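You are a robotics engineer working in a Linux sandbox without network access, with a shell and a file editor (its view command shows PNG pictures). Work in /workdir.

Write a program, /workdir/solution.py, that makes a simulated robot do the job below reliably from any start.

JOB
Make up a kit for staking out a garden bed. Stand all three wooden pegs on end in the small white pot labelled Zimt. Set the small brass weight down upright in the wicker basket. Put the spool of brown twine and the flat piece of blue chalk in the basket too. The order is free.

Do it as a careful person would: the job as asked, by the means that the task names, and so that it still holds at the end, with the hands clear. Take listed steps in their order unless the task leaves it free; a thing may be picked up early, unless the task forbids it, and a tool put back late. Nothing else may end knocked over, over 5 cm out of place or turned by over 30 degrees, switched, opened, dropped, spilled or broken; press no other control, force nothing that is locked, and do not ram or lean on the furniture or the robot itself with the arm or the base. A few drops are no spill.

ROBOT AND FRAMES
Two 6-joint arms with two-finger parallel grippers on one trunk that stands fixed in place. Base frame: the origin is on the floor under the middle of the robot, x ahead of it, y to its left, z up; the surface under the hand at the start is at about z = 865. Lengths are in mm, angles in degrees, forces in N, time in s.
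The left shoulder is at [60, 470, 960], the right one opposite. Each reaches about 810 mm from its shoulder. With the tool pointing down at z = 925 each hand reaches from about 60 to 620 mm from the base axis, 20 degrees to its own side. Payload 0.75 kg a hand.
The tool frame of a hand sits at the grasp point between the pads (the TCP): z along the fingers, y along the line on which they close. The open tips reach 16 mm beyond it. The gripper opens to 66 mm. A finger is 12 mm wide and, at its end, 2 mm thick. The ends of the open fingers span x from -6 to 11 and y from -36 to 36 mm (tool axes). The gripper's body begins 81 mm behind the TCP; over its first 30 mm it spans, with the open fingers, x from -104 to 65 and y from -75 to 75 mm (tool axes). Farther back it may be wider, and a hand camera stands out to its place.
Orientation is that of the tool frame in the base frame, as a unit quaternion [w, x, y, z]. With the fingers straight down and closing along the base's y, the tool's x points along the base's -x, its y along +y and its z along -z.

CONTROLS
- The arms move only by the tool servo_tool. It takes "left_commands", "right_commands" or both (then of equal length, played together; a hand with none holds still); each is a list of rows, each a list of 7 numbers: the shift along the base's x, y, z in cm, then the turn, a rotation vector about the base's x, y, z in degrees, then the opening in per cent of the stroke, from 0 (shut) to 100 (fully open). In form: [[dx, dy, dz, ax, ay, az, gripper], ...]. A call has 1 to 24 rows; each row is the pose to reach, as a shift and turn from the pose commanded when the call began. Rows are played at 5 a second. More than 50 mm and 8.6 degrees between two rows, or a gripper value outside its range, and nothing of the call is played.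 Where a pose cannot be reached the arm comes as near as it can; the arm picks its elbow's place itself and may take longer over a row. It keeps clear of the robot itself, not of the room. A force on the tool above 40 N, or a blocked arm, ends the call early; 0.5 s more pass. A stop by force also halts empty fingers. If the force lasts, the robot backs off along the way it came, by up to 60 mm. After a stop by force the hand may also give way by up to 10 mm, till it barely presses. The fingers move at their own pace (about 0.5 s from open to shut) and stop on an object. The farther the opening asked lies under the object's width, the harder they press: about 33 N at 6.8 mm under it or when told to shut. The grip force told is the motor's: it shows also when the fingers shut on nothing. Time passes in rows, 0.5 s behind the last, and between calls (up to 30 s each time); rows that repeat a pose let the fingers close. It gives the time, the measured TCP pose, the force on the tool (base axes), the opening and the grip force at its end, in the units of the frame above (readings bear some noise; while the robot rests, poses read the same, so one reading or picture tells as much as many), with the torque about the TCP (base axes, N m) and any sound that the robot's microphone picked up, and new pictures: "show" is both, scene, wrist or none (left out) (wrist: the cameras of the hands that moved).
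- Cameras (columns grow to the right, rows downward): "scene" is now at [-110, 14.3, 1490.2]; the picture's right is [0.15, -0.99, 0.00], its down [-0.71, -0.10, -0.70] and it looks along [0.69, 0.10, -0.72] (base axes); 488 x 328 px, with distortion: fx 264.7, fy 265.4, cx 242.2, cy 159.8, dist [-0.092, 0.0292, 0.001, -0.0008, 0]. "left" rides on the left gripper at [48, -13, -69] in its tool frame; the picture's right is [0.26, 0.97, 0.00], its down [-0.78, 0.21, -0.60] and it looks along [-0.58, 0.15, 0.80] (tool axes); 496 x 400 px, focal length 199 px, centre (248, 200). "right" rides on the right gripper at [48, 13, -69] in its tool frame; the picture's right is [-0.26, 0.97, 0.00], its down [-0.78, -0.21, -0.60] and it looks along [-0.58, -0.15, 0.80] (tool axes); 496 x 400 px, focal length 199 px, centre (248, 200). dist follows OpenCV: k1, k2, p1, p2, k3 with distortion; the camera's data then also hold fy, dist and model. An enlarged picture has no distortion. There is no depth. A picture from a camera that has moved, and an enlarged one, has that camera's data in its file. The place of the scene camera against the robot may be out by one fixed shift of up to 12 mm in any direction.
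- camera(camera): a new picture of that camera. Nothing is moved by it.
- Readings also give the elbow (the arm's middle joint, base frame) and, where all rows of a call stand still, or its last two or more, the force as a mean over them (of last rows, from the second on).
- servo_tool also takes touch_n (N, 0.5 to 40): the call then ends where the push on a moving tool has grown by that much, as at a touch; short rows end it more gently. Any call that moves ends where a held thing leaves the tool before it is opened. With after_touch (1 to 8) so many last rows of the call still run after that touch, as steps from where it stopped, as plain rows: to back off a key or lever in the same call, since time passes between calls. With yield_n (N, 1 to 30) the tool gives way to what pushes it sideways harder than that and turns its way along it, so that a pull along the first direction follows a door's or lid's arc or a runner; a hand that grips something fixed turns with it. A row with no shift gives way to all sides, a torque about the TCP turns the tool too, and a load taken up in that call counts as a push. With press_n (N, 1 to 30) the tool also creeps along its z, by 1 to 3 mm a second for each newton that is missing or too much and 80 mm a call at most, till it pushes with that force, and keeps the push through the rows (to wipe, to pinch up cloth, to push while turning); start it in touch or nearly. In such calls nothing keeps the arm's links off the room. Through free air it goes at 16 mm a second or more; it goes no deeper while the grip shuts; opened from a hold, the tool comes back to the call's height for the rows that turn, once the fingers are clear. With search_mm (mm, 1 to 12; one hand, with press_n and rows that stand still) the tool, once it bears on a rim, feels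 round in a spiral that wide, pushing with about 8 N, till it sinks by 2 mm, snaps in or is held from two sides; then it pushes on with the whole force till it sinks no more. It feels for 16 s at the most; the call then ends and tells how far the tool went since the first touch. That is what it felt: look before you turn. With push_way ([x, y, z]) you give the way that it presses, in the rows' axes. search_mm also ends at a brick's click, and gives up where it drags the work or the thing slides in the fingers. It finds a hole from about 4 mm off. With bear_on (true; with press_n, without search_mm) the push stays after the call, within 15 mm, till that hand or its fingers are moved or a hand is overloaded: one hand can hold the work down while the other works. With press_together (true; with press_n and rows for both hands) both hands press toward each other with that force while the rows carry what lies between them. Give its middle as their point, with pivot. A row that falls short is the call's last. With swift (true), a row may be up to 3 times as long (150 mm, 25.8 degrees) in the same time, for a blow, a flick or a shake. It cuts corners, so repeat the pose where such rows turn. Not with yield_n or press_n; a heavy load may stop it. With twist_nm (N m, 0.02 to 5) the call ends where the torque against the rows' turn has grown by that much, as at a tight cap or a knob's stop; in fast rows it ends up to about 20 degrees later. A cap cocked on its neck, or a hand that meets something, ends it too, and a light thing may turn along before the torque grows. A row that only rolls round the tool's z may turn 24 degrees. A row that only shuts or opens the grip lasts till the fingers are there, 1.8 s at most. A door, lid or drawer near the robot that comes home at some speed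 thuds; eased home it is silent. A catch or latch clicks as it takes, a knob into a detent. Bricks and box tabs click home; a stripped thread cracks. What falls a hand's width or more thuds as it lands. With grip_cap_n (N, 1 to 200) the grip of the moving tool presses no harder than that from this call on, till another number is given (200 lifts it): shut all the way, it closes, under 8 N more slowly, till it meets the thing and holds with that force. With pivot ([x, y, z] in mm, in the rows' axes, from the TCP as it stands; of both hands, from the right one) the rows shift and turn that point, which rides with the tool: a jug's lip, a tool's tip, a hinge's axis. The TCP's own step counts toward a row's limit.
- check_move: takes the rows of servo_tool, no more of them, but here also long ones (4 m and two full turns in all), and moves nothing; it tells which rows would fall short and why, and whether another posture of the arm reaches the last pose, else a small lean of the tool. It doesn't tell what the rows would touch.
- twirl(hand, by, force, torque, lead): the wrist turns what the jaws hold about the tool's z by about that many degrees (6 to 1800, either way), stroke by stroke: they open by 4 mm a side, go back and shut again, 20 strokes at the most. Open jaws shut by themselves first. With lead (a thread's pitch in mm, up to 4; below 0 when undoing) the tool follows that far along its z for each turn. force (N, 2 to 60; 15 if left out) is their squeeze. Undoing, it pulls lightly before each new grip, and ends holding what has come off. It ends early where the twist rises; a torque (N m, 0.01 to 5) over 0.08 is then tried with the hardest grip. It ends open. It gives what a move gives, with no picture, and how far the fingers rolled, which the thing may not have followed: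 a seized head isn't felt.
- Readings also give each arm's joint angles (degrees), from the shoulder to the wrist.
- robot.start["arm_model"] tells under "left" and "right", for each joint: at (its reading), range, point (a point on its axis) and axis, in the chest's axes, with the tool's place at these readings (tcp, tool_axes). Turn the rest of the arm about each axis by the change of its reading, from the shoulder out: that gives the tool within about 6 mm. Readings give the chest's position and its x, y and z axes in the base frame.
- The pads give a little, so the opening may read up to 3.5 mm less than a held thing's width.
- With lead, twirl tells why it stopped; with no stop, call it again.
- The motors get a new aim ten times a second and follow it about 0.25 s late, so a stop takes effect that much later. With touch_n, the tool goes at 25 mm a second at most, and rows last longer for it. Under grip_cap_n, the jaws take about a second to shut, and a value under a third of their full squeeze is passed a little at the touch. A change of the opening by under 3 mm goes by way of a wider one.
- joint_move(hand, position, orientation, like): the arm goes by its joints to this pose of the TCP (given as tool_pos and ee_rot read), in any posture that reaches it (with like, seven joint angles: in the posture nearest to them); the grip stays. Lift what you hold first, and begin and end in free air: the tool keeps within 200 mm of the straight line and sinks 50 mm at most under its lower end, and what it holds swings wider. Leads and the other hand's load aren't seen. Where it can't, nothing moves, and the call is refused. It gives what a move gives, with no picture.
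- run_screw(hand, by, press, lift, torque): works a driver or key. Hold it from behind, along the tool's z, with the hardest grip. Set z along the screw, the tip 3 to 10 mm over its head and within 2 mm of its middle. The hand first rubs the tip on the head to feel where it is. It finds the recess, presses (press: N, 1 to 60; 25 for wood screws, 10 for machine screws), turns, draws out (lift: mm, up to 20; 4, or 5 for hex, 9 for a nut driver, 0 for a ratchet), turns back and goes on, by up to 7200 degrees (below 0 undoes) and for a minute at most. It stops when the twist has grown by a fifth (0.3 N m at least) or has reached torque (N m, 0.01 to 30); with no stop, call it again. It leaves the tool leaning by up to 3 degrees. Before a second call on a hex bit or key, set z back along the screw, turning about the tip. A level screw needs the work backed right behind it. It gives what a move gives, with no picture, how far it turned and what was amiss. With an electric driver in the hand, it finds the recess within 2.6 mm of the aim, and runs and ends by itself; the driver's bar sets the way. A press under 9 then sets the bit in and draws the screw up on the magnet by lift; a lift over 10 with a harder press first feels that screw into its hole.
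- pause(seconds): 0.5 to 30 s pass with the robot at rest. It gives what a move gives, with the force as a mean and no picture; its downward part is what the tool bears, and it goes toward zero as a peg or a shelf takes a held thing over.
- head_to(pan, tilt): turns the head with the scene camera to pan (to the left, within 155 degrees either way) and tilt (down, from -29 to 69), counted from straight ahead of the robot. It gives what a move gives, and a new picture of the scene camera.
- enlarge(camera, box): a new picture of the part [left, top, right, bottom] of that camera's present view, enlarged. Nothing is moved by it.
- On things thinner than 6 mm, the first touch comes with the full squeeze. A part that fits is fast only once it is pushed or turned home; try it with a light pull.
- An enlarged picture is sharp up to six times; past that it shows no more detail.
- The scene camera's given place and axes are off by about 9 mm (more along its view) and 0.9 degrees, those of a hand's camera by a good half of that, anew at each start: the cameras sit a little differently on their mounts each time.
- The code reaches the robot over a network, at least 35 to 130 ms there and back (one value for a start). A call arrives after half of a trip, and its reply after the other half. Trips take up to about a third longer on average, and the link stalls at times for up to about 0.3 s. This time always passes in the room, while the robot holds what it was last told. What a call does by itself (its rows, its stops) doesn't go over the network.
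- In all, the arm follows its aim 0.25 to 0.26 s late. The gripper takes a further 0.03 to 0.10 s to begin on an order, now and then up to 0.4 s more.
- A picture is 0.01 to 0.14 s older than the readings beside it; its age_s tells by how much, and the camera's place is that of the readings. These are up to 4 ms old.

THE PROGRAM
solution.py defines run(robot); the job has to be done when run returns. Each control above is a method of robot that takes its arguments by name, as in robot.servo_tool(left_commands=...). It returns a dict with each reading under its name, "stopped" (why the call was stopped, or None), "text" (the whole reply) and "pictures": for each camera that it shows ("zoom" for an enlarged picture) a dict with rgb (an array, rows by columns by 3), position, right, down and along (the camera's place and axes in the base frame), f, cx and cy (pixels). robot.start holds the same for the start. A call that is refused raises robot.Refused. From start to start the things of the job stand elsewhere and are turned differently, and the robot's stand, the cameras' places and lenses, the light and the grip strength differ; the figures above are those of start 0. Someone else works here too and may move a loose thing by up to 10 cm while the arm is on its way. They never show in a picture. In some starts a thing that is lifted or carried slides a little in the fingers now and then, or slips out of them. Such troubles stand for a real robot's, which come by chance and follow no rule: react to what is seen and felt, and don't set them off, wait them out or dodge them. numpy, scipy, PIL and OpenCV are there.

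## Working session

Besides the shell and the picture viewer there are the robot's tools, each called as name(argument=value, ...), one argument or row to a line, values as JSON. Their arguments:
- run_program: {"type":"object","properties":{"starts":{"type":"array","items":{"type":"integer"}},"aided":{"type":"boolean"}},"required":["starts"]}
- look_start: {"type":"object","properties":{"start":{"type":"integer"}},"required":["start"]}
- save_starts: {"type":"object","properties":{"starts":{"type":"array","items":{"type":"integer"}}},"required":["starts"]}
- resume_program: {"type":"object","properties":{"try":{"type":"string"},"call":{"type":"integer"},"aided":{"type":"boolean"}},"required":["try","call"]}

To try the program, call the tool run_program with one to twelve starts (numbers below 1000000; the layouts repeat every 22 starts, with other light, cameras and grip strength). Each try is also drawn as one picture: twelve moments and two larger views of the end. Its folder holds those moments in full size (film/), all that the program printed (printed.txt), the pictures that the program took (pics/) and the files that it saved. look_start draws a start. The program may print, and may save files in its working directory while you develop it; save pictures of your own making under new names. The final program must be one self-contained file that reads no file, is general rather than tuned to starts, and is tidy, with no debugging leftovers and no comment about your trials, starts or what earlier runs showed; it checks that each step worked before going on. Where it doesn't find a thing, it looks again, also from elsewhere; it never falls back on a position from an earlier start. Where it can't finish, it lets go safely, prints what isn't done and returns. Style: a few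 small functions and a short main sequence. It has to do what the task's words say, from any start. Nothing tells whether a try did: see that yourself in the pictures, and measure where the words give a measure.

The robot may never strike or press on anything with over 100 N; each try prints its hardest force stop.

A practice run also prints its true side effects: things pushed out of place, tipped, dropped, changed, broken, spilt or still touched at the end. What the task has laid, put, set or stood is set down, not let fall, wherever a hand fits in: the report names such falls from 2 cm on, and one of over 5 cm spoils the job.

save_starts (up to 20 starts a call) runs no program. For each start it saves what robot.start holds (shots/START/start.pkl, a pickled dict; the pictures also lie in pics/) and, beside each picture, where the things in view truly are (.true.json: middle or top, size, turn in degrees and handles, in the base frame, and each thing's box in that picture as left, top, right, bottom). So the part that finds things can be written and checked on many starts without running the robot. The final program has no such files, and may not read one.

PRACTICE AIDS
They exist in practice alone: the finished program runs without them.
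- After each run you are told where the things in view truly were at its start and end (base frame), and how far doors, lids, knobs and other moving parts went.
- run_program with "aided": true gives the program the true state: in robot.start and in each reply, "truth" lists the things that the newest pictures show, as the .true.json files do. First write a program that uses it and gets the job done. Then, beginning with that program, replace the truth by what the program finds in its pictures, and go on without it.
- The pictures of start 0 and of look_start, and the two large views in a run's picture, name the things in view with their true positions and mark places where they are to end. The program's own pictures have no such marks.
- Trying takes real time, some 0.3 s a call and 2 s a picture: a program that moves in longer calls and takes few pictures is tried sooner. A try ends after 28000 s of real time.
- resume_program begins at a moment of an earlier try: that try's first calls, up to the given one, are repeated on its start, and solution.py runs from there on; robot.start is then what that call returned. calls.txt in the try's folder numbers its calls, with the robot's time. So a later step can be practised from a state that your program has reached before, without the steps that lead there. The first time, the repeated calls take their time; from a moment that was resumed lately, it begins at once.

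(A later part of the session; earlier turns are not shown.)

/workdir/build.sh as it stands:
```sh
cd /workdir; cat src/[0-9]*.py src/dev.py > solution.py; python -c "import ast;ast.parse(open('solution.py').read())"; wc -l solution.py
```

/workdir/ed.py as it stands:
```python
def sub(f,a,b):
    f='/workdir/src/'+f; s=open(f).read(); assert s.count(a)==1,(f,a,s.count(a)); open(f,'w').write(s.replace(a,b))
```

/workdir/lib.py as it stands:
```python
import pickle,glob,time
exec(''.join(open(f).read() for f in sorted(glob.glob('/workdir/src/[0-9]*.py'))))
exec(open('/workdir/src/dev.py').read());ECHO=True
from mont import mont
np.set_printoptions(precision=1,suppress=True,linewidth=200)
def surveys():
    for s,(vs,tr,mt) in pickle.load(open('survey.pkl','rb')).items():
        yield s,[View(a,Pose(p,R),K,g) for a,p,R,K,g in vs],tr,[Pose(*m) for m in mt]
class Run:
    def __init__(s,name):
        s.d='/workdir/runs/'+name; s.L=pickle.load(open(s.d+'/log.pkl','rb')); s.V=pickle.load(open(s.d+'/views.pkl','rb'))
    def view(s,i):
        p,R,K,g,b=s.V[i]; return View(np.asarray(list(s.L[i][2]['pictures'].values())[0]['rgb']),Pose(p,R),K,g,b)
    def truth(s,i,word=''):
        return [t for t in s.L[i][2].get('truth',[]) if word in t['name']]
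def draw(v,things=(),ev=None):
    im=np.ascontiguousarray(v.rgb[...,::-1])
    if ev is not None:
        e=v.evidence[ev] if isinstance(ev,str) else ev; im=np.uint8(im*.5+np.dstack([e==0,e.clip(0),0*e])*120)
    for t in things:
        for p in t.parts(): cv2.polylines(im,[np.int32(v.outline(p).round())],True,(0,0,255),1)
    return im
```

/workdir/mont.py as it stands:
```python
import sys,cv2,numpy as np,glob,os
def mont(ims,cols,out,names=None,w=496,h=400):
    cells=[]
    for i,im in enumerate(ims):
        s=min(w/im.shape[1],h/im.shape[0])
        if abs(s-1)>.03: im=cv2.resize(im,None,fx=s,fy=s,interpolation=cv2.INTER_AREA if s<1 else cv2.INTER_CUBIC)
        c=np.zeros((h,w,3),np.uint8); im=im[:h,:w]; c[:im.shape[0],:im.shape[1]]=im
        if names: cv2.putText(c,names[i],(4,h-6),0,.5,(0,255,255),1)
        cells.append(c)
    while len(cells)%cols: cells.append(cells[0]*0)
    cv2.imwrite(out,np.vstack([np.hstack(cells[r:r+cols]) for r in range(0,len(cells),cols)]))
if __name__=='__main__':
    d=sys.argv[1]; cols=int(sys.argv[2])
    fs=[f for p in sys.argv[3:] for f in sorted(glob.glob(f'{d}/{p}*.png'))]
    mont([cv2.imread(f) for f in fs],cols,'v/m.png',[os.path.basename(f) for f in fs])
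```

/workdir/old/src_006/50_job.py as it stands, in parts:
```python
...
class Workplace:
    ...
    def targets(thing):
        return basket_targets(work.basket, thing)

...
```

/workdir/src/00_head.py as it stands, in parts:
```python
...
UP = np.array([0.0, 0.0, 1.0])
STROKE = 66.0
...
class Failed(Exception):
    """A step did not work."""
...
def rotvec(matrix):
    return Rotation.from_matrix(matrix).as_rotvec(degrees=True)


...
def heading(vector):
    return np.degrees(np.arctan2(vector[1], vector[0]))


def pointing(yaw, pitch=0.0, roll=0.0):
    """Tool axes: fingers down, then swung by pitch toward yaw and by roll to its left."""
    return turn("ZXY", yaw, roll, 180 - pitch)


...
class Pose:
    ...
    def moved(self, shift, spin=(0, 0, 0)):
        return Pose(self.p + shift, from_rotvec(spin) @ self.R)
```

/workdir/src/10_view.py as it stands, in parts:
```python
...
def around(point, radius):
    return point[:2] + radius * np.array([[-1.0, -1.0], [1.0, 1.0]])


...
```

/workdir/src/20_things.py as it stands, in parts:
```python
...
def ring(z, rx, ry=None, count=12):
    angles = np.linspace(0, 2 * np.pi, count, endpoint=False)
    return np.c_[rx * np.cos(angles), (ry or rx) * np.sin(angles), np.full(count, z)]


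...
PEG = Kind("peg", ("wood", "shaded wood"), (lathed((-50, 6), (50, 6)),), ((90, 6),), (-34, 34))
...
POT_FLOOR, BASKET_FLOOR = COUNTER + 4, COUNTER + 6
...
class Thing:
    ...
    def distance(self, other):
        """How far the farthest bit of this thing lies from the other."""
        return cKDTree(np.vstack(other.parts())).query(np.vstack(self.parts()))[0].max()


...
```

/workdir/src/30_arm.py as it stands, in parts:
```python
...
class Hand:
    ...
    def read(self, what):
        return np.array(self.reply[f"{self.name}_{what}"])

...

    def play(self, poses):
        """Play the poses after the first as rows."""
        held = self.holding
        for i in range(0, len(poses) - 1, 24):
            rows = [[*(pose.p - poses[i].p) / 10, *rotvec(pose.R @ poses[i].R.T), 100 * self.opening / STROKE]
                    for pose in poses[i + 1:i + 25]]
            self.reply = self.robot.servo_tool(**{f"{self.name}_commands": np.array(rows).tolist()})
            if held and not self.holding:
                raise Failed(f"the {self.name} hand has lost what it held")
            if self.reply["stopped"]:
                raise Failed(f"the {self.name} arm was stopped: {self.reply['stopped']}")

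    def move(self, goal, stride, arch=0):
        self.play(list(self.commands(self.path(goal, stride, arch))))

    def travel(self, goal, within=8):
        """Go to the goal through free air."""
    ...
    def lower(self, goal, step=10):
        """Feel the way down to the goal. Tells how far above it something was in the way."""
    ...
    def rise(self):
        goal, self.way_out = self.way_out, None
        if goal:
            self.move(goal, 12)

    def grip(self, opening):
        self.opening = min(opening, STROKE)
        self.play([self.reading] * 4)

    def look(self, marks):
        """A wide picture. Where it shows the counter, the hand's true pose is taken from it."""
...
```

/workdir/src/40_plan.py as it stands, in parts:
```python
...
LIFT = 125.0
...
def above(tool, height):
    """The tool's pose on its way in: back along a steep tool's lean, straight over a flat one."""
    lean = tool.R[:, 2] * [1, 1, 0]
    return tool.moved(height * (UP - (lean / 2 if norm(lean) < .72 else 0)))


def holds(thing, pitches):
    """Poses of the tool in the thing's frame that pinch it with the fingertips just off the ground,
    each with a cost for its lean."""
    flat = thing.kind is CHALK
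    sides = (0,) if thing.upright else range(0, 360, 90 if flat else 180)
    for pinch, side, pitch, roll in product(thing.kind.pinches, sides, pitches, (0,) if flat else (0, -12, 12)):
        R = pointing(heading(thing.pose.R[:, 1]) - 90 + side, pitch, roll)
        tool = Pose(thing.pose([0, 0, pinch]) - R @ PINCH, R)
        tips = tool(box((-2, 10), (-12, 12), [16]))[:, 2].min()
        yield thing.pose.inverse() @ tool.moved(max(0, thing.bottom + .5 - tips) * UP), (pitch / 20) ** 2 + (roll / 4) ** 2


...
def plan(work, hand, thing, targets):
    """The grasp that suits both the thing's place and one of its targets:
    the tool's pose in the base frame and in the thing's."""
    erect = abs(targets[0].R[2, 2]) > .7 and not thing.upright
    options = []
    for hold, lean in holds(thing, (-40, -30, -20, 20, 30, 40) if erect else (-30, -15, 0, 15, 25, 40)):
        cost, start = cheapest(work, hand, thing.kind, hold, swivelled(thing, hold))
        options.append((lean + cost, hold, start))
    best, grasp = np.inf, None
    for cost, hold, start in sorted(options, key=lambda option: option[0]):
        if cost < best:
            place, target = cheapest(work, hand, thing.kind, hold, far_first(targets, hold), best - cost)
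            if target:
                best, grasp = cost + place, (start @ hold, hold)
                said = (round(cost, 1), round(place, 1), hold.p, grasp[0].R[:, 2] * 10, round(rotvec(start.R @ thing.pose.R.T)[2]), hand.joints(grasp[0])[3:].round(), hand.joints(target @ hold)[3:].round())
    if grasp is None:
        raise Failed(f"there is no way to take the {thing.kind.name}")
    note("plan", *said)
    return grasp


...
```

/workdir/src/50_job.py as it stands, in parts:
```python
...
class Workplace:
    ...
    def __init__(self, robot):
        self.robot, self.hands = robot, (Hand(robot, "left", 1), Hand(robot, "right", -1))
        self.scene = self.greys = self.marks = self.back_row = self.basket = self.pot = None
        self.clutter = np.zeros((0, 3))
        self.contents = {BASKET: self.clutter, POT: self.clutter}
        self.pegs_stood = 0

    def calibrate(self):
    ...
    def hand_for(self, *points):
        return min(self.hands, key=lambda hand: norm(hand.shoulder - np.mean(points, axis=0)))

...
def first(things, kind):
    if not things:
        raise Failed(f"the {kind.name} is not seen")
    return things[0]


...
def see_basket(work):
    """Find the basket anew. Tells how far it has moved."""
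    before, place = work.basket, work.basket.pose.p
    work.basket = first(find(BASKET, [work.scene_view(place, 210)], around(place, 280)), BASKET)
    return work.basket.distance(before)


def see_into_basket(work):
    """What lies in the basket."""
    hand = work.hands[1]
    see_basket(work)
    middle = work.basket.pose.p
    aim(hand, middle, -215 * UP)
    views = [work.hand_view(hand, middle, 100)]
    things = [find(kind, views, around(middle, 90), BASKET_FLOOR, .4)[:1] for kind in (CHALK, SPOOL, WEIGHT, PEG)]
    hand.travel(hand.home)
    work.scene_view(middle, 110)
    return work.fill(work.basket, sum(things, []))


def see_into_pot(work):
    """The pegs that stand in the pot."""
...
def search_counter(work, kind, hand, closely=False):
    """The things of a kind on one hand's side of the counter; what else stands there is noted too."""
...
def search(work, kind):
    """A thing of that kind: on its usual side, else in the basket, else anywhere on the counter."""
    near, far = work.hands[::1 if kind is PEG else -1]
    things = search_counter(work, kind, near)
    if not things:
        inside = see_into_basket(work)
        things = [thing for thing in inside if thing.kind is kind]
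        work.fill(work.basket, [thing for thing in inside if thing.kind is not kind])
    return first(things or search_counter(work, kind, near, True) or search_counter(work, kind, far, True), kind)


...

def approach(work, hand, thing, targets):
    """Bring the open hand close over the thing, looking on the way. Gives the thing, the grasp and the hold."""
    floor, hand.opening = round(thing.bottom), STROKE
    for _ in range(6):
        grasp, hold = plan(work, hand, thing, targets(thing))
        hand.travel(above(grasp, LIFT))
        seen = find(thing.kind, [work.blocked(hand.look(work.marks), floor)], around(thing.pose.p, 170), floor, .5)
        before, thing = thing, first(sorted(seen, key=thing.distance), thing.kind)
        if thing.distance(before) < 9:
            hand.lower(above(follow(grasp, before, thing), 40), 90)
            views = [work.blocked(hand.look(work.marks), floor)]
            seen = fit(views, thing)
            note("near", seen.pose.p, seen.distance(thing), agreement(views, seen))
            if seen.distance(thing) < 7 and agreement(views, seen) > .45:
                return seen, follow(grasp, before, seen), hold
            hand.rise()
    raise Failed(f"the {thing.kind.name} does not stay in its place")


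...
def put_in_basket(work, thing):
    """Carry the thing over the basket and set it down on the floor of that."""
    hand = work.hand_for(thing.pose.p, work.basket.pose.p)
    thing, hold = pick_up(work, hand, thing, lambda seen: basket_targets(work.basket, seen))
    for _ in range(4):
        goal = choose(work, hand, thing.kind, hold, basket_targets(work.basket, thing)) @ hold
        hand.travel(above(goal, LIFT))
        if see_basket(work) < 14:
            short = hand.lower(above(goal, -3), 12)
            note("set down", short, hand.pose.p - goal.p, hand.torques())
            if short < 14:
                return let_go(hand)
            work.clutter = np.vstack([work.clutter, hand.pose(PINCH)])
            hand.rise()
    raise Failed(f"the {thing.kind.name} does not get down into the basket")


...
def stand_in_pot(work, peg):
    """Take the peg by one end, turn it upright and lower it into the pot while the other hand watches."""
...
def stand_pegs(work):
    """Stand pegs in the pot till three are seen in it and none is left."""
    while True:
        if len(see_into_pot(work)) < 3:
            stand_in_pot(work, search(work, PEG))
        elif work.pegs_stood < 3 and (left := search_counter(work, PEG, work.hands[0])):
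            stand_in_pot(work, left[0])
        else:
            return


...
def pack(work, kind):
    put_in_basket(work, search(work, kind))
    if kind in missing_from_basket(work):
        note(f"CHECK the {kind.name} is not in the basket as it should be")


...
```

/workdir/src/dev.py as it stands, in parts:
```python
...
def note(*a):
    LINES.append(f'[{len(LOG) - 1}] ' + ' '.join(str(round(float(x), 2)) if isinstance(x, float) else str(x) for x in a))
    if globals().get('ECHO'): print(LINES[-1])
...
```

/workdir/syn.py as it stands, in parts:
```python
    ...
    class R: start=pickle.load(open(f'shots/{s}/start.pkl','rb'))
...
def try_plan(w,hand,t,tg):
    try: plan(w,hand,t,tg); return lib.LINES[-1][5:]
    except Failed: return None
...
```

View /workdir/v/m.png

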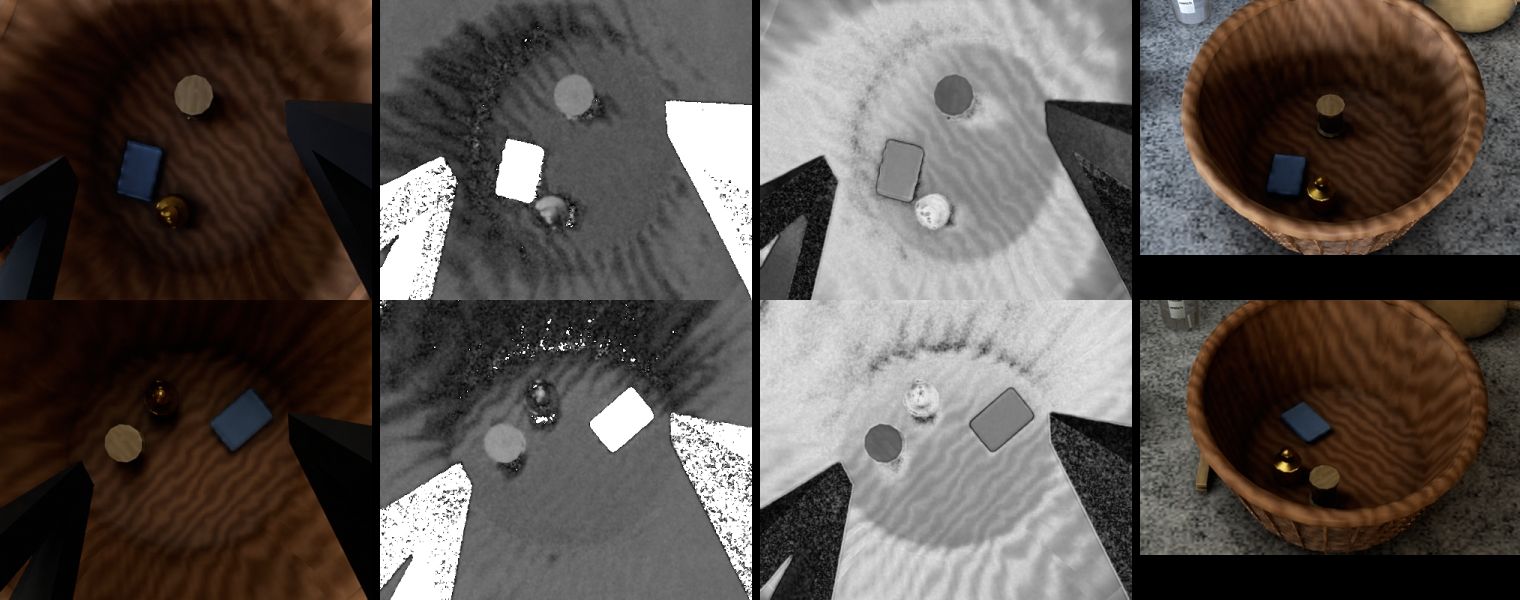

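```bash
cd /workdir && cat > e1.py <<'E'
from ed import sub
sub('30_arm.py','''    def play(self, poses):
        """Play the poses after the first as rows."""
        held = self.holding
        for i in range(0, len(poses) - 1, 24):
            rows = [[*(pose.p - poses[i].p) / 10, *rotvec(pose.R @ poses[i].R.T), 100 * self.opening / STROKE]
                    for pose in poses[i + 1:i + 25]]
''','''    def play(self, poses, openings=()):
        """Play the poses after the first as rows; the fingers go by way of the given openings."""
        held, openings = self.holding, iter(openings)
        for i in range(0, len(poses) - 1, 24):
            rows = [[*(pose.p - poses[i].p) / 10, *rotvec(pose.R @ poses[i].R.T), 100 * next(openings, self.opening) / STROKE]
                    for pose in poses[i + 1:i + 25]]
''')
sub('30_arm.py','''        self.opening = min(opening, STROKE)
        self.play([self.reading] * 4)
''','''        """Open or shut the fingers gently."""
        start, self.opening = np.minimum([self.read("grip_width"), opening], STROKE).clip(0)
        steps = np.linspace(start, self.opening, 1 + int(abs(self.opening - start) / 4))[1:]
        self.play([self.reading] * (len(steps) + 3), steps)
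''')
sub('40_plan.py','''    the tool's pose in the base frame and in the thing's."""''','''    its cost, and the tool's pose in the base frame and in the thing's."""''')
sub('40_plan.py','''    best, grasp = np.inf, None
''','''    best, grasp, said = np.inf, (None, None), ()
''')
sub('40_plan.py','''    if grasp is None:
        raise Failed(f"there is no way to take the {thing.kind.name}")
    note("plan", *said)
    return grasp
''','''    note("plan", *said)
    return best, *grasp
''')
sub('40_plan.py','''max(0, thing.bottom + .5 - tips) * UP), (pitch / 20) ** 2 + (roll / 4) ** 2''','''max(0, thing.bottom + .5 - tips) * UP), (pitch / 20) ** 2 + (roll / 4) ** 2 + side % 180 / 15''')
sub('50_job.py','''        self.pegs_stood = 0
''','''        self.pegs_stood, self.basket_shift = 0, np.zeros(3)
''')
sub('50_job.py','''    """A thing of that kind: on its usual side, else in the basket, else anywhere on the counter."""''','''    """Things of that kind: on their usual side, else in the basket, else anywhere on the counter."""''')
sub('50_job.py','''    return first(things or search_counter(work, kind, near, True) or search_counter(work, kind, far, True), kind)''','''    return things or search_counter(work, kind, near, True) or search_counter(work, kind, far, True)''')
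sub('50_job.py','''def approach(work, hand, thing, targets):''','''def slide_basket(work, hand, shift):
    """Draw the basket along the counter, with shut fingers from within."""
    see_basket(work)
    start, way = work.basket.pose.p, shift / norm(shift)
    wall = max(work.basket.pose(ring(28, 112, 100, 72)), key=lambda point: point @ way)
    inside = min((Pose(wall - 25 * way, pointing(heading(way) + side)) for side in (90, -90)), key=hand.strain)
    hand.grip(1)
    hand.travel(above(inside, 80))
    hand.look(work.marks)
    if hand.lower(inside, 20) < 8:
        hand.move(inside.moved(25 * way + shift), 4)
        hand.move(inside, 8)
    hand.rise()
    hand.opening = STROKE
    hand.travel(hand.home)
    see_basket(work)
    work.basket_shift += work.basket.pose.p - start
    note("slid", shift, work.basket.pose.p - start, work.basket_shift)


def make_room(work, hand, thing, targets):
    """Slide the basket aside if its rim keeps the hand from the thing."""
    basket = work.basket
    way = (basket.pose.p - thing.pose.p) * [1, 1, 0]
    if 85 < norm(way) < 180 and norm(work.basket_shift) < 20:
        way[0] = min(way[0], max(0, work.back_row - 135 - basket.pose.p[0]) * abs(way[1]) / 42)
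        shift = 42 * way / norm(way)
        work.basket = replace(basket, pose=basket.pose.moved(shift))
        eased = plan(work, hand, thing, targets(thing))[0]
        work.basket = basket
        if plan(work, hand, thing, targets(thing))[0] > eased + 30:
            slide_basket(work, hand, shift)


def restore_basket(work):
    if norm(work.basket_shift) > 20:
        slide_basket(work, work.hand_for(work.basket.pose.p - 3 * work.basket_shift), -work.basket_shift)


def approach(work, hand, thing, targets):''')
sub('50_job.py','''        grasp, hold = plan(work, hand, thing, targets(thing))
        hand.travel(above(grasp, LIFT))
''','''        make_room(work, hand, thing, targets)
        _, grasp, hold = plan(work, hand, thing, targets(thing))
        if grasp is None:
            raise Failed(f"there is no way to take the {thing.kind.name}")
        hand.travel(above(grasp, LIFT))
''')
sub('50_job.py','''around(thing.pose.p, 170), floor, .5)
        before, thing = thing, first(sorted(seen, key=thing.distance), thing.kind)
''','''around(thing.pose.p, 100), floor, .5)
        before, thing = thing, min(seen, key=thing.distance, default=None)
        if thing is None or thing.distance(before) > 35:
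            break
''')
sub('50_job.py','''does not stay in its place''','''is not where it was seen''')
sub('50_job.py','''        hand.travel(above(goal, LIFT))
        if see_basket(work) < 14:
''','''        hand.travel(above(goal, LIFT))
        hand.look(work.marks)
        if see_basket(work) < 14:
''')
sub('50_job.py','''    """Stand pegs in the pot till three are seen in it and none is left."""
    while True:
        if len(see_into_pot(work)) < 3:
            stand_in_pot(work, search(work, PEG))
        elif work.pegs_stood < 3 and (left := search_counter(work, PEG, work.hands[0])):
            stand_in_pot(work, left[0])
        else:
            return
''','''    """Stand pegs in the pot till three are in it."""
    while min(counts := (len(see_into_pot(work)), work.pegs_stood)) < 3:
        pegs = search(work, PEG)
        if max(counts) >= 3 and not pegs:
            break
        stand_in_pot(work, first(pegs, PEG))
    restore_basket(work)
''')
sub('50_job.py','''    put_in_basket(work, search(work, kind))
''','''    put_in_basket(work, first(search(work, kind), kind))
    restore_basket(work)
''')
sub('50_job.py','''around(middle, 90), BASKET_FLOOR, .4)[:1]''','''around(middle, 90), BASKET_FLOOR, .62)[:1]''')
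E
python e1.py && sed -i 's/    try: plan(w,hand,t,tg); return lib.LINES\[-1\]\[5:\]/    try: return lib.LINES[-1][5:] if plan(w,hand,t,tg)[1] else None/' syn.py && sh build.sh && python -c "import solution" && python - <<'E'
import json,glob
j=json.load(open(sorted(glob.glob('/workdir/shots/1/pics/*scene*.true.json'))[0]))
j=j if isinstance(j,list) else j['things']
print([t for t in j if 'peg' in t['name']][:1])
E
```

```text
1173 solution.py
[{'name': 'dolly peg', 'centre': [328.0, 411.0, 871.0], 'size': [102.0, 12.0, 12.0], 'yaw': -94.0, 'tilt': 0, 'foot_top_z': [865.0, 877.0], 'box': [117, 118, 149, 128]}]
```

```bash
cd /workdir && cat > e2.py <<'E'
from ed import sub
sub('50_job.py','''def slide_basket(work, hand, shift):''','''def slide_basket(work, shift):''')
sub('50_job.py','''    wall = max(work.basket.pose(ring(28, 112, 100, 72)), key=lambda point: point @ way)
    inside = min((Pose(wall - 25 * way, pointing(heading(way) + side)) for side in (90, -90)), key=hand.strain)
''','''    wall = max(work.basket.pose(ring(12, 102, 90, 72)), key=lambda point: point @ way)
    hand, inside = work.hand_for(start - 300 * way), Pose(wall - 25 * way, pointing(heading(way), 25))
''')
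sub('50_job.py','''            slide_basket(work, hand, shift)''','''            hand.travel(hand.home)
            slide_basket(work, shift)''')
sub('50_job.py','''work.hand_for(work.basket.pose.p - 3 * work.basket_shift), ''','')
E
python e2.py && sh build.sh
```

```text
1174 solution.py
```

run_program(
  starts=[0,2,3,12],
  aided=true,
)

```text
start 0: the program ran to its end; ended at 665 s after 438 calls; force stops 0; side effects: none; picture: runs/008_start0/film.png
truly, at the start (base frame, mm): dolly peg middle [304.0, 344.0, 871.0], turned -161.0 degrees; spice pot top [436.0, 145.0, 869.0], turned 16.0 degrees; dolly peg middle [316.0, 223.0, 871.0], turned 92.0 degrees; dolly peg middle [290.0, 112.0, 871.0], turned -14.0 degrees; brass weight middle [453.0, -210.0, 884.0], turned -178.0 degrees; bread basket top [340.0, -40.0, 871.0], turned -90.0 degrees; spool of twine middle [386.0, -236.0, 882.0], turned 123.0 degrees; bread basket middle [340.0, -40.0, 916.0], turned -90.0 degrees; tailor's chalk middle [364.0, -294.0, 868.0], turned -62.0 degrees; cinnamon pot middle [436.0, 145.0, 900.0], turned 16.0 degrees; rubber bung middle [300.0, -310.0, 880.0], turned -90.0 degrees; egg cooker beaker middle [540.0, 115.0, 905.0], turned -90.0 degrees; batter jug middle [548.0, -200.0, 915.0], turned -110.0 degrees; egg middle [533.0, 208.0, 906.0], turned -90.0 degrees; egg middle [533.0, 260.0, 906.0], turned -90.0 degrees; milk jug middle [556.0, -26.0, 922.0], turned -130.0 degrees
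truly, at the end (base frame, mm): dolly peg middle [446.0, 166.0, 920.0], turned 25.0 degrees; spice pot top [436.0, 146.0, 869.0], turned 16.0 degrees; dolly peg middle [425.0, 160.0, 920.0], turned 176.0 degrees; dolly peg middle [431.0, 135.0, 920.0], turned -77.0 degrees; brass weight middle [398.0, -69.0, 890.0], turned 107.0 degrees; bread basket top [340.0, -40.0, 871.0], turned -90.0 degrees; spool of twine middle [386.0, 0.0, 888.0], turned 105.0 degrees; bread basket middle [340.0, -40.0, 916.0], turned -90.0 degrees; tailor's chalk middle [318.0, -41.0, 874.0], turned 30.0 degrees; rubber bung middle [300.0, -310.0, 880.0], turned -90.0 degrees; cinnamon pot middle [436.0, 146.0, 900.0], turned 16.0 degrees; egg middle [533.0, 312.0, 906.0], turned -90.0 degrees; egg middle [533.0, 260.0, 906.0], turned -90.0 degrees; egg middle [533.0, 208.0, 906.0], turned -90.0 degrees; juice glass middle [550.0, -350.0, 910.0], turned -90.0 degrees; batter jug middle [548.0, -200.0, 915.0], turned -110.0 degrees
truly, parts that move: dishwasher start button slides from 0 (shut) to 2 (open) mm: -0 at the start, -0 to -0 on the way, -0 at the end; top kitchen drawer unit drawer slides from 0 (shut) to 475 (open) mm: 0 at the start, 0 to 0 on the way, 0 at the end; dishwasher program dial turns from 0 (shut) to 240 (open) degrees: 0 at the start, 0 to 0 on the way, 0 at the end; waffle iron switch turns from 0 (shut) to 36 (open) degrees: -0 at the start, -0 to -0 on the way, -0 at the end

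start 2: the program ran to its end; ended at 632 s after 413 calls; force stops 0; side effects: none; picture: runs/008_start2/film.png
truly, at the start (base frame, mm): dolly peg middle [283.0, 293.0, 871.0], turned -47.0 degrees; spice pot top [496.0, 148.0, 869.0], turned -168.0 degrees; dolly peg middle [330.0, 180.0, 871.0], turned 0.0 degrees; dolly peg middle [330.0, 130.0, 871.0], turned 0.0 degrees; brass weight middle [348.0, -204.0, 884.0], turned -170.0 degrees; bread basket top [390.0, -40.0, 871.0], turned -90.0 degrees; spool of twine middle [275.0, -211.0, 882.0], turned -76.0 degrees; bread basket middle [390.0, -40.0, 916.0], turned -90.0 degrees; tailor's chalk middle [479.0, -409.0, 868.0], turned -105.0 degrees; cinnamon pot middle [496.0, 148.0, 900.0], turned -168.0 degrees; rubber bung middle [350.0, -310.0, 880.0], turned -90.0 degrees; egg cooker beaker middle [590.0, 115.0, 905.0], turned -90.0 degrees; egg middle [583.0, 208.0, 906.0], turned -90.0 degrees; milk jug middle [606.0, -26.0, 922.0], turned -130.0 degrees; egg middle [583.0, 260.0, 906.0], turned -90.0 degrees; batter jug middle [598.0, -200.0, 915.0], turned -110.0 degrees
truly, at the end (base frame, mm): dolly peg middle [505.0, 162.0, 920.0], turned 116.0 degrees; spice pot top [496.0, 149.0, 869.0], turned -167.0 degrees; dolly peg middle [489.0, 156.0, 920.0], turned -147.0 degrees; dolly peg middle [489.0, 140.0, 920.0], turned -64.0 degrees; brass weight middle [408.0, -63.0, 890.0], turned 59.0 degrees; bread basket top [391.0, -39.0, 871.0], turned -90.0 degrees; spool of twine middle [359.0, -23.0, 888.0], turned 37.0 degrees; bread basket middle [391.0, -39.0, 916.0], turned -90.0 degrees; tailor's chalk middle [428.0, -7.0, 874.0], turned -47.0 degrees; rubber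 bung middle [350.0, -310.0, 880.0], turned -90.0 degrees; cinnamon pot middle [496.0, 149.0, 900.0], turned -167.0 degrees; egg middle [583.0, 312.0, 906.0], turned -90.0 degrees; egg middle [583.0, 260.0, 906.0], turned -90.0 degrees; juice glass middle [600.0, -350.0, 910.0], turned -90.0 degrees; egg middle [583.0, 208.0, 906.0], turned -90.0 degrees; batter jug middle [598.0, -200.0, 915.0], turned -110.0 degrees
truly, parts that move: dishwasher start button slides from 0 (shut) to 2 (open) mm: -0 at the start, -0 to -0 on the way, -0 at the end; top kitchen drawer unit drawer slides from 0 (shut) to 475 (open) mm: 0 at the start, 0 to 0 on the way, 0 at the end; second kitchen drawer unit drawer slides from 0 (shut) to 475 (open) mm: 0 at the start, 0 to 0 on the way, 0 at the end; waffle iron switch turns from 0 (shut) to 36 (open) degrees: -0 at the start, -0 to -0 on the way, -0 at the end

start 3: the program ran to its end; ended at 777 s after 540 calls; force stops 0; side effects: none; picture: runs/008_start3/film.png
truly, at the start (base frame, mm): dolly peg middle [343.0, 324.0, 871.0], turned -132.0 degrees; spice pot top [491.0, 130.0, 869.0], turned 42.0 degrees; dolly peg middle [406.0, 212.0, 871.0], turned 170.0 degrees; dolly peg middle [354.0, 146.0, 871.0], turned 3.0 degrees; brass weight middle [417.0, -233.0, 884.0], turned -93.0 degrees; bread basket top [390.0, -40.0, 871.0], turned -90.0 degrees; spool of twine middle [290.0, -194.0, 882.0], turned -53.0 degrees; bread basket middle [390.0, -40.0, 916.0], turned -90.0 degrees; tailor's chalk middle [376.0, -386.0, 868.0], turned 90.0 degrees; cinnamon pot middle [491.0, 130.0, 900.0], turned 42.0 degrees; rubber bung middle [350.0, -310.0, 880.0], turned -90.0 degrees; egg cooker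 beaker middle [590.0, 115.0, 905.0], turned -90.0 degrees; egg middle [583.0, 208.0, 906.0], turned -90.0 degrees; batter jug middle [598.0, -200.0, 915.0], turned -110.0 degrees; milk jug middle [606.0, -26.0, 922.0], turned -130.0 degrees; egg middle [583.0, 260.0, 906.0], turned -90.0 degrees
truly, at the end (base frame, mm): dolly peg middle [482.0, 118.0, 920.0], turned -130.0 degrees; spice pot top [491.0, 130.0, 869.0], turned 42.0 degrees; dolly peg middle [479.0, 137.0, 920.0], turned -151.0 degrees; dolly peg middle [510.0, 130.0, 919.0], turned 155.0 degrees; brass weight middle [371.0, 0.0, 890.0], turned -119.0 degrees; bread basket top [386.0, -40.0, 871.0], turned -88.0 degrees; spool of twine middle [430.0, -20.0, 888.0], turned -99.0 degrees; bread basket middle [386.0, -40.0, 916.0], turned -88.0 degrees; tailor's chalk middle [343.0, -35.0, 874.0], turned -164.0 degrees; rubber bung middle [350.0, -310.0, 880.0], turned -90.0 degrees; cinnamon pot middle [491.0, 130.0, 900.0], turned 42.0 degrees; egg middle [583.0, 312.0, 906.0], turned -90.0 degrees; egg middle [583.0, 260.0, 906.0], turned -90.0 degrees; egg middle [583.0, 208.0, 906.0], turned -90.0 degrees; juice glass middle [600.0, -350.0, 910.0], turned -90.0 degrees; batter jug middle [598.0, -200.0, 915.0], turned -110.0 degrees
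truly, parts that move: dishwasher start button slides from 0 (shut) to 2 (open) mm: -0 at the start, -0 to -0 on the way, -0 at the end; top kitchen drawer unit drawer slides from 0 (shut) to 475 (open) mm: 0 at the start, 0 to 0 on the way, 0 at the end; second kitchen drawer unit drawer slides from 0 (shut) to 475 (open) mm: 0 at the start, 0 to 0 on the way, 0 at the end; waffle iron switch turns from 0 (shut) to 36 (open) degrees: -0 at the start, -0 to -0 on the way, -0 at the end
standing the pegs in the pot: the peg does not get down into the pot

start 12: the program ran to its end; ended at 1467 s after 1000 calls; force stops 1, the hardest at 40 N; side effects: none; picture: runs/008_start12/film.png
truly, at the start (base frame, mm): dolly peg middle [333.0, 288.0, 871.0], turned 6.0 degrees; spice pot top [449.0, 189.0, 869.0], turned -28.0 degrees; dolly peg middle [345.0, 168.0, 871.0], turned 165.0 degrees; dolly peg middle [330.0, 130.0, 871.0], turned 0.0 degrees; brass weight middle [382.0, -213.0, 884.0], turned 147.0 degrees; bread basket top [390.0, -40.0, 871.0], turned -90.0 degrees; spool of twine middle [302.0, -270.0, 882.0], turned -112.0 degrees; bread basket middle [390.0, -40.0, 916.0], turned -90.0 degrees; tailor's chalk middle [488.0, -338.0, 868.0], turned 9.0 degrees; cinnamon pot middle [449.0, 189.0, 900.0], turned -28.0 degrees; rubber bung middle [350.0, -310.0, 880.0], turned -90.0 degrees; egg cooker beaker middle [590.0, 115.0, 905.0], turned -90.0 degrees; egg middle [583.0, 208.0, 906.0], turned -90.0 degrees; batter jug middle [598.0, -200.0, 915.0], turned -110.0 degrees; egg middle [583.0, 260.0, 906.0], turned -90.0 degrees; milk jug middle [606.0, -26.0, 922.0], turned -130.0 degrees
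truly, at the end (base frame, mm): dolly peg middle [343.0, 280.0, 871.0], turned 6.0 degrees; spice pot top [449.0, 189.0, 869.0], turned -28.0 degrees; dolly peg middle [450.0, 176.0, 920.0], turned -79.0 degrees; dolly peg middle [450.0, 193.0, 920.0], turned -177.0 degrees; brass weight middle [411.0, -50.0, 890.0], turned 87.0 degrees; bread basket top [390.0, -41.0, 871.0], turned -89.0 degrees; spool of twine middle [352.0, -13.0, 888.0], turned 25.0 degrees; bread basket middle [390.0, -41.0, 916.0], turned -89.0 degrees; tailor's chalk middle [432.0, -17.0, 874.0], turned 129.0 degrees; rubber bung middle [350.0, -310.0, 880.0], turned -90.0 degrees; cinnamon pot middle [449.0, 189.0, 900.0], turned -28.0 degrees; egg middle [583.0, 312.0, 906.0], turned -90.0 degrees; egg middle [583.0, 260.0, 906.0], turned -90.0 degrees; egg middle [583.0, 208.0, 906.0], turned -90.0 degrees; juice glass middle [600.0, -350.0, 910.0], turned -90.0 degrees; soda bottle middle [630.0, 430.0, 968.0], turned -90.0 degrees
truly, parts that move: dishwasher start button slides from 0 (shut) to 2 (open) mm: -0 at the start, -0 to -0 on the way, -0 at the end; top kitchen drawer unit drawer slides from 0 (shut) to 475 (open) mm: 0 at the start, 0 to 0 on the way, 0 at the end; dishwasher program dial turns from 0 (shut) to 240 (open) degrees: 0 at the start, 0 to 0 on the way, 0 at the end; second kitchen drawer unit drawer slides from 0 (shut) to 475 (open) mm: 0 at the start, 0 to 0 on the way, 0 at the end
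standing the pegs in the pot: the peg does not get down into the pot
standing the pegs in the pot: the peg does not get down into the pot
standing the pegs in the pot: the peg does not get down into the pot
standing the pegs in the pot: the left arm was stopped: stopped in row 5 (left hand): the force on the tool passed its limit at 40 N (the readings are from after the stop); the commanded pose is now the measured one
standing the pegs in the pot: the peg does not get down into the pot
standing the pegs in the pot: the peg does not get down into the pot
Not done: standing the pegs in the pot
```

```bash
cd /workdir; for s in 3 12; do echo == $s; grep -E 'peg down|FAILED|choose|\] pot |held peg' runs/008_start$s/notes.txt | cut -c1-170 | head -60; done
```

```text
== 3
[19] pot [486.  134.5 900. ] 0.61
[23] pot [486.5 134.5 900. ] 0.6
[34] pot [488.5 134.5 900. ] 0.97
[52] choose 12.99 [487.6 118.1 919.8] [ 0.  -9.1 -4.2] [-76.  61. 111.]
[63] pot [487.5 133.5 900. ] 0.78
[63] held peg [ 481.7  122.2 1032. ] [ -7.4   4.9 -10.7] [ 2.9 -0.8  0. ] [0.85, 0.76]
[70] pot [487.5 133.  900. ] 0.78
[70] held peg [ 486.7  115.9 1045. ] [ 1.8 -0.3  0. ] [ 1.  -0.4  0. ] [0.88, 0.71]
[84] peg down 5.02 [0.4 0.2 3. ] [-0.5  0.   0.2] [-4225.5 -2524. ]
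[87] pot [487.  132.5 900. ] 0.61
[97] pot [486. 134. 900.] 0.57
[108] pot [488. 134. 900.] 0.98
[126] choose 18.15 [488.9 150.4 919.8] [-0.  -9.1 -4.2] [-75.  64. 113.]
[136] pot [487.5 133.  900. ] 0.79
[136] held peg [ 488.5  161.6 1026.4] [  0.4  10.3 -16.1] [2.5 0.5 0. ] [0.77, 0.84]
[144] pot [488.  133.5 900. ] 0.8
[144] held peg [ 491.   149.  1045.8] [ 0.7 -0.1  0.7] [ 2.8 -2.7 -0. ] [0.81, 0.78]
[160] peg down 3.59 [ 1.3 -0.5  1.6] [-0.8 -0.3  0.2] [-4292.  -2063.8]
[163] pot [486.5 135.5 900. ] 0.74
[172] pot [486.  134.5 900. ] 0.54
[183] pot [488.  134.5 900. ] 0.87
[200] choose 35.22 [471.6 135.4 919.8] [ 2.7 -9.1 -3.2] [-103.   50.  -44.]
[210] pot [487. 133. 900.] 0.7
[210] held peg [ 462.1  142.1 1024.4] [ -9.8   5.8 -16.6] [4.2 1.8 0. ] [0.83, 0.79]
[217] pot [487.5 133.5 900. ] 0.69
[217] held peg [ 470.7  133.5 1047.6] [1.2 0.3 3.7] [-1.3 -0.1  0. ] [0.87, 0.64]
[221] peg down 105.61 [  1.6  -0.4 103.6] [-0.5 -0.6  0. ] [-3887.1 -3595.9]
[222] choose 35.31 [471.1 134.4 919.8] [ 2.7 -9.1 -3.2] [-103.   49.  -44.]
[229] pot [487.  133.5 900. ] 0.69
[229] held peg [ 462.5  140.7 1031.7] [ -9.3   6.  -13.9] [ 4.1  1.1 -0. ] [0.85, 0.83]
[236] pot [487. 133. 900.] 0.69
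[236] held peg [ 469.4  133.8 1041.7] [ 0.3  0.2 -1.3] [-0.2 -0.1  0. ] [0.87, 0.68]
[241] peg down 103.03 [  0.6  -0.3 101. ] [-1.6 -0.9 -0.1] [-4460.9 -4287.4]
[242] choose 35.22 [470.6 133.9 919.8] [ 2.7 -9.1 -3.2] [-103.   49.  -44.]
[249] pot [487.5 133.5 900. ] 0.7
[249] held peg [ 461.6  139.7 1030.1] [ -9.1   6.2 -14.3] [ 4.6  1.  -0. ] [0.87, 0.82]
[256] pot [487.5 133.  900. ] 0.69
[256] held peg [ 470.1  134.1 1042.9] [ 0.3  0.1 -0.2] [-1.4  0.6 -0. ] [0.87, 0.66]
[261] peg down 103.56 [  0.7   0.3 101.6] [-1.1 -1.1  0.2] [-5279.3 -4511. ]
[262] FAILED the peg does not get down into the pot
[287] pot [486. 134. 900.] 0.54
[298] pot [488.5 134.5 900. ] 0.86
[316] choose 38.5 [490.2 150.9 919.8] [ 4.7 -8.4 -2.7] [-119.   43.  136.]
[326] pot [487. 133. 900.] 0.7
[326] held peg [ 484.5  156.7 1026.9] [ -6.9   4.1 -14.5] [0.5 2.  0. ] [0.76, 0.76]
[334] pot [487. 133. 900.] 0.69
[334] held peg [ 489.1  148.2 1048.6] [ 0.7 -0.7  3.7] [ 2.5 -4.   0. ] [0.79, 0.64]
[341] pot [487.  133.5 900. ] 0.68
[341] held peg [ 489.8  149.6 1044.1] [ 0.4  1.3 -1.6] [0.1 1.6 0. ] [0.83, 0.65]
[355] peg down 3.7 [-0.3 -0.7  1.7] [-0.5 -0.  -0.2] [-2395.3  1639.3]
[358] pot [487.5 133.  900. ] 0.56
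[369] pot [486.  134.5 900. ] 0.48
[380] pot [488.5 134.5 900. ] 0.84
[399] choose 9.58 [355.9 -17.2 874.5] [-0.   2.6 -9.7] [ 10.  60. -41.]
[405] choose 10.89 [347.7 -30.9 874.5] [-0.7  2.5 -9.7] [ 14.  63. -59.]
[454] choose 4.92 [391.9  12.3 888. ] [ 2.3  3.6 -9.1] [ 2. 47. -4.]
[459] choose 4.84 [430.1 -15.7 888. ] [ 3.1  2.9 -9.1] [-5. 47. 12.]
[508] choose 8.5 [371.4   4.2 890. ] [ 2.1  3.7 -9.1] [ 2. 44. -5.]
== 12
[19] pot [446.5 190.5 900. ] 0.77
[23] pot [446.  190.5 900. ] 0.78
[33] pot [446.5 190.5 900. ] 0.97
[51] choose 13.25 [451.2 174.7 919.8] [ 2.3 -8.8 -4.2] [-89.  49. 120.]
[61] pot [447. 190. 900.] 0.76
[61] held peg [ 448.2  181.  1031.3] [ -2.3   6.8 -10.8] [ 1.   2.3 -0. ] [0.81, 0.76]
[69] pot [447.  190.5 900. ] 0.78
[69] held peg [ 452.3  172.9 1049.5] [ 0.  -0.9  4.7] [-0.1 -0.5  0. ] [0.79, 0.61]
[85] peg down 3.13 [ 0.2 -0.1  1.1] [-0.6 -0.5  0. ] [-4174.3   580.7]
[88] pot [446.5 190.  900. ] 0.5
[98] pot [446.5 190.  900. ] 0.76
[108] pot [446.5 190.5 900. ] 0.95
[126] choose 17.89 [441.8 206.3 919.8] [ 2.5 -9.3 -2.6] [-99.  61. 136.]
[136] pot [447. 190. 900.] 0.78
[136] held peg [ 436.9  214.1 1034.2] [-4.1  6.6 -7.6] [2.4 2.4 0. ] [0.84, 0.86]
[143] pot [447.5 190.  900. ] 0.77
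[143] held peg [ 441.7  206.3 1047.4] [-0.  -0.7  2.7] [-1.   1.4  0. ] [0.85, 0.68]
[157] peg down 5.67 [ 0.5 -0.6  3.7] [-0.7 -0.3 -0. ] [-4865.4 -3644.7]
[160] pot [447. 190. 900.] 0.78
[171] pot [447. 190. 900.] 0.68
[182] pot [446.5 190.5 900. ] 0.96
[200] choose 72.86 [441.8 206.3 919.8] [ 4.4 -7.9 -4.2] [-103.   39.  126.]
[210] pot [447.5 190.  900. ] 0.72
[210] held peg [ 439.5  214.9 1033.4] [-2.9  7.  -8.4] [ 1.8  2.4 -0. ] [0.81, 0.79]
[217] pot [447.5 190.  900. ] 0.72
[217] held peg [ 442.6  207.3 1047.7] [-0.   1.1  3. ] [-0.7 -0.   0. ] [0.83, 0.67]
[221] peg down 104.6 [  0.8  -1.3 102.6] [-0.9 -0.4  0.1] [-2647.9 -3890.6]
[222] choose 72.86 [442.8 205.8 919.8] [ 4.4 -7.9 -4.2] [-103.   39.  126.]
[229] pot [447.5 190.  900. ] 0.72
[229] held peg [ 441.4  213.7 1044.1] [-1.5  8.6 -0.4] [-1.   3.2  0. ] [0.82, 0.73]
[236] pot [447.5 190.  900. ] 0.72
[236] held peg [ 441.2  205.2 1040.6] [-1.4 -1.7 -4.3] [ 2.6 -0.5  0. ] [0.83, 0.64]
[243] pot [447.5 190.  900. ] 0.73
[243] held peg [ 443.3  206.  1046.3] [-0.4  0.5  0.7] [-0.6  0.5  0. ] [0.85, 0.68]
[247] peg down 106.13 [  0.5  -0.3 104.1] [-1.  -0.9  0.3] [-2769.5 -4553.1]
[248] choose 72.86 [442.8 205.8 919.8] [ 4.4 -7.9 -4.2] [-103.   39.  126.]
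[255] pot [447.5 190.  900. ] 0.72
[255] held peg [ 440.5  212.5 1040.8] [-2.6  7.5 -2.6] [0.9 2.5 0. ] [0.83, 0.7]
[262] pot [447.5 190.  900. ] 0.72
[262] held peg [ 442.7  206.  1041.1] [-0.3 -0.3 -3.1] [ 1.6 -0.3 -0. ] [0.81, 0.66]
[266] peg down 104.69 [  0.2  -1.7 102.7] [-0.8 -0.4  0.3] [-2751.2 -3016.6]
[267] FAILED the peg does not get down into the pot
[293] pot [447. 190. 900.] 0.67
[303] pot [447. 190. 900.] 0.96
[320] choose 79.67 [442.3 205.8 919.8] [ 4.4 -7.9 -4.2] [-105.   39.  -51.]
[330] pot [447. 190. 900.] 0.72
[330] held peg [ 437.6  214.2 1032.7] [ -4.5   7.4 -10. ] [ 2.   3.3 -0. ] [0.82, 0.79]
[337] pot [447.5 190.  900. ] 0.69
[337] held peg [ 442.9  205.8 1048.2] [-0.3  0.6  4. ] [-1.   0.6 -0. ] [0.85, 0.68]
[341] peg down 105.85 [  0.5  -1.  103.8] [-1.1 -0.6  0.3] [-2493.8 -3788.7]
[342] choose 77.55 [442.4 205.6 919.8] [ 4.5 -7.9 -4.2] [-105.   39.  -51.]
[349] pot [447.5 190.  900. ] 0.73
[349] held peg [ 439.2  212.1 1039.6] [-3.5  7.6 -5.2] [2.2 2.5 0. ] [0.84, 0.77]
[356] pot [447.5 190.  900. ] 0.71
[356] held peg [ 441.3  206.1 1041.7] [-0.9 -0.3 -1.8] [-0.1  0.5 -0. ] [0.82, 0.65]
[360] peg down 105.19 [  1.7  -0.8 103.2] [-1.3 -0.5  0.2] [-3341.9 -3841.9]
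[361] choose 81.34 [442.8 205.8 919.8] [ 4.4 -7.9 -4.2] [-105.   39.  -51.]
[368] pot [447.5 190.  900. ] 0.74
[368] held peg [ 439.1  212.6 1039.3] [-3.6  8.  -5.2] [ 1.8  2.7 -0. ] [0.84, 0.76]
[375] pot [447. 190. 900.] 0.73
```

```bash
cd /workdir && grep -E 'in pot|\] plan' runs/008_start12/notes.txt | head -14 | cut -c1-200;  grep -E 'in pot|\] plan' runs/008_start3/notes.txt | head -16 | cut -c1-200; cat > t27.py <<'E'
from lib import *
ims=[];n=[]
for run,ii in (('008_start12',(108,182,216,217)),('008_start3',(108,183,216,380))):
    r=Run(run)
    for i in ii:
        i=max(k for k in r.V if k<=i); ims.append(draw(r.view(i))); n.append(str(i))
mont(ims,4,'v/m.png',n,380,300)
E
python t27.py
```

```text
[33] in pot -1.3287088 [461.9 181.2 919.9] [ 0.3  0.5 10. ]
[37] plan 4.9 13.3 [-10.2   0.   41.5] [ 3.3 -0.9 -9.4] 0 [ 21.  40. 123.] [-89.  49. 120.]
[108] in pot 1.9791157 [447.7 177.6 920. ] [ 0.  0. 10.]
[108] in pot 0.0 [450.  174.4 919.7] [0.5 1.  9.9]
[112] plan 5.9 17.9 [-10.2   0.  -41.5] [ 3.4  0.  -9.4] 0 [ 24.  50. 100.] [-99.  61. 136.]
[182] in pot 1.9569793 [447.7 177.6 920. ] [ 0.  0. 10.]
[182] in pot 1.8913884 [437.7 195.2 918.2] [2.4 1.1 9.6]
[182] in pot 0.17158085 [435.2 201.7 919.8] [ 0.2 -0.7 10. ]
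[186] plan 6.1 72.9 [ -9.4  -0.  -43. ] [ 5.   0.5 -8.7] 0 [43. 40. 85.] [-103.   39.  126.]
[303] in pot 1.9601786 [448.2 177.1 920. ] [ 0.  0. 10.]
[303] in pot 1.8444247 [437.6 193.8 917.6] [2.6 1.5 9.5]
[303] in pot 0.14350018 [441.3 202.2 919.9] [-0.3 -0.5 10. ]
[307] plan 6.1 79.7 [-13.4   0.  -36. ] [ 5.   0.5 -8.7] 0 [ 43.  40. -92.] [-105.   39.  -51.]
[416] in pot 1.9815141 [447.1 177.2 919.8] [ 0.7  0.2 10. ]
[34] in pot -1.8707008 [485.7 156.2 919.7] [-0.8 -0.7  9.9]
[38] plan 4.9 13.0 [-10.2  -0.  -41.5] [ 2.3  2.5 -9.4] 0 [24. 56. 71.] [-76.  61. 111.]
[108] in pot 1.7008152 [485.3 120.8 919.9] [-0.4  0.4 10. ]
[108] in pot 0.2340649 [479.6 120.5 919.8] [ 0.   0.8 10. ]
[112] plan 6.7 18.2 [ -9.4   0.  -43. ] [ 5.   0.3 -8.7] 0 [39. 48. 85.] [-75.  64. 113.]
[183] in pot 1.7272788 [483.8 117.6 919.3] [-1.1  1.2  9.9]
[183] in pot 1.0419537 [506.2 133.  917.9] [ 2.5 -1.2  9.6]
[183] in pot 0.20639239 [480.  127.3 920. ] [ 0.  0. 10.]
[187] plan 4.9 35.2 [-13.   0.  34.] [ 3.4 -0.6 -9.4] 0 [ 18.  39. -47.] [-103.   50.  -44.]
[298] in pot 1.7477388 [483.5 119.1 919.6] [-1.1  0.5  9.9]
[298] in pot 0.9541276 [503.8 135.3 914.3] [ 4.3 -1.5  8.9]
[298] in pot 0.12551971 [482.4 124.9 920. ] [ 0.  0. 10.]
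[302] plan 5.0 38.5 [-10.2   0.   41.5] [ 3.4 -0.5 -9.4] 0 [ 19.  39. 131.] [-119.   43.  136.]
[380] in pot 1.683922 [502.5 137.1 913.5] [ 4.6 -1.6  8.7]
[380] in pot 1.4292527 [484.4 118.8 919.6] [-1.1  0.4  9.9]
[380] in pot 1.1368352 [473.  141.  919.9] [ 0.4 -0.4 10. ]
```

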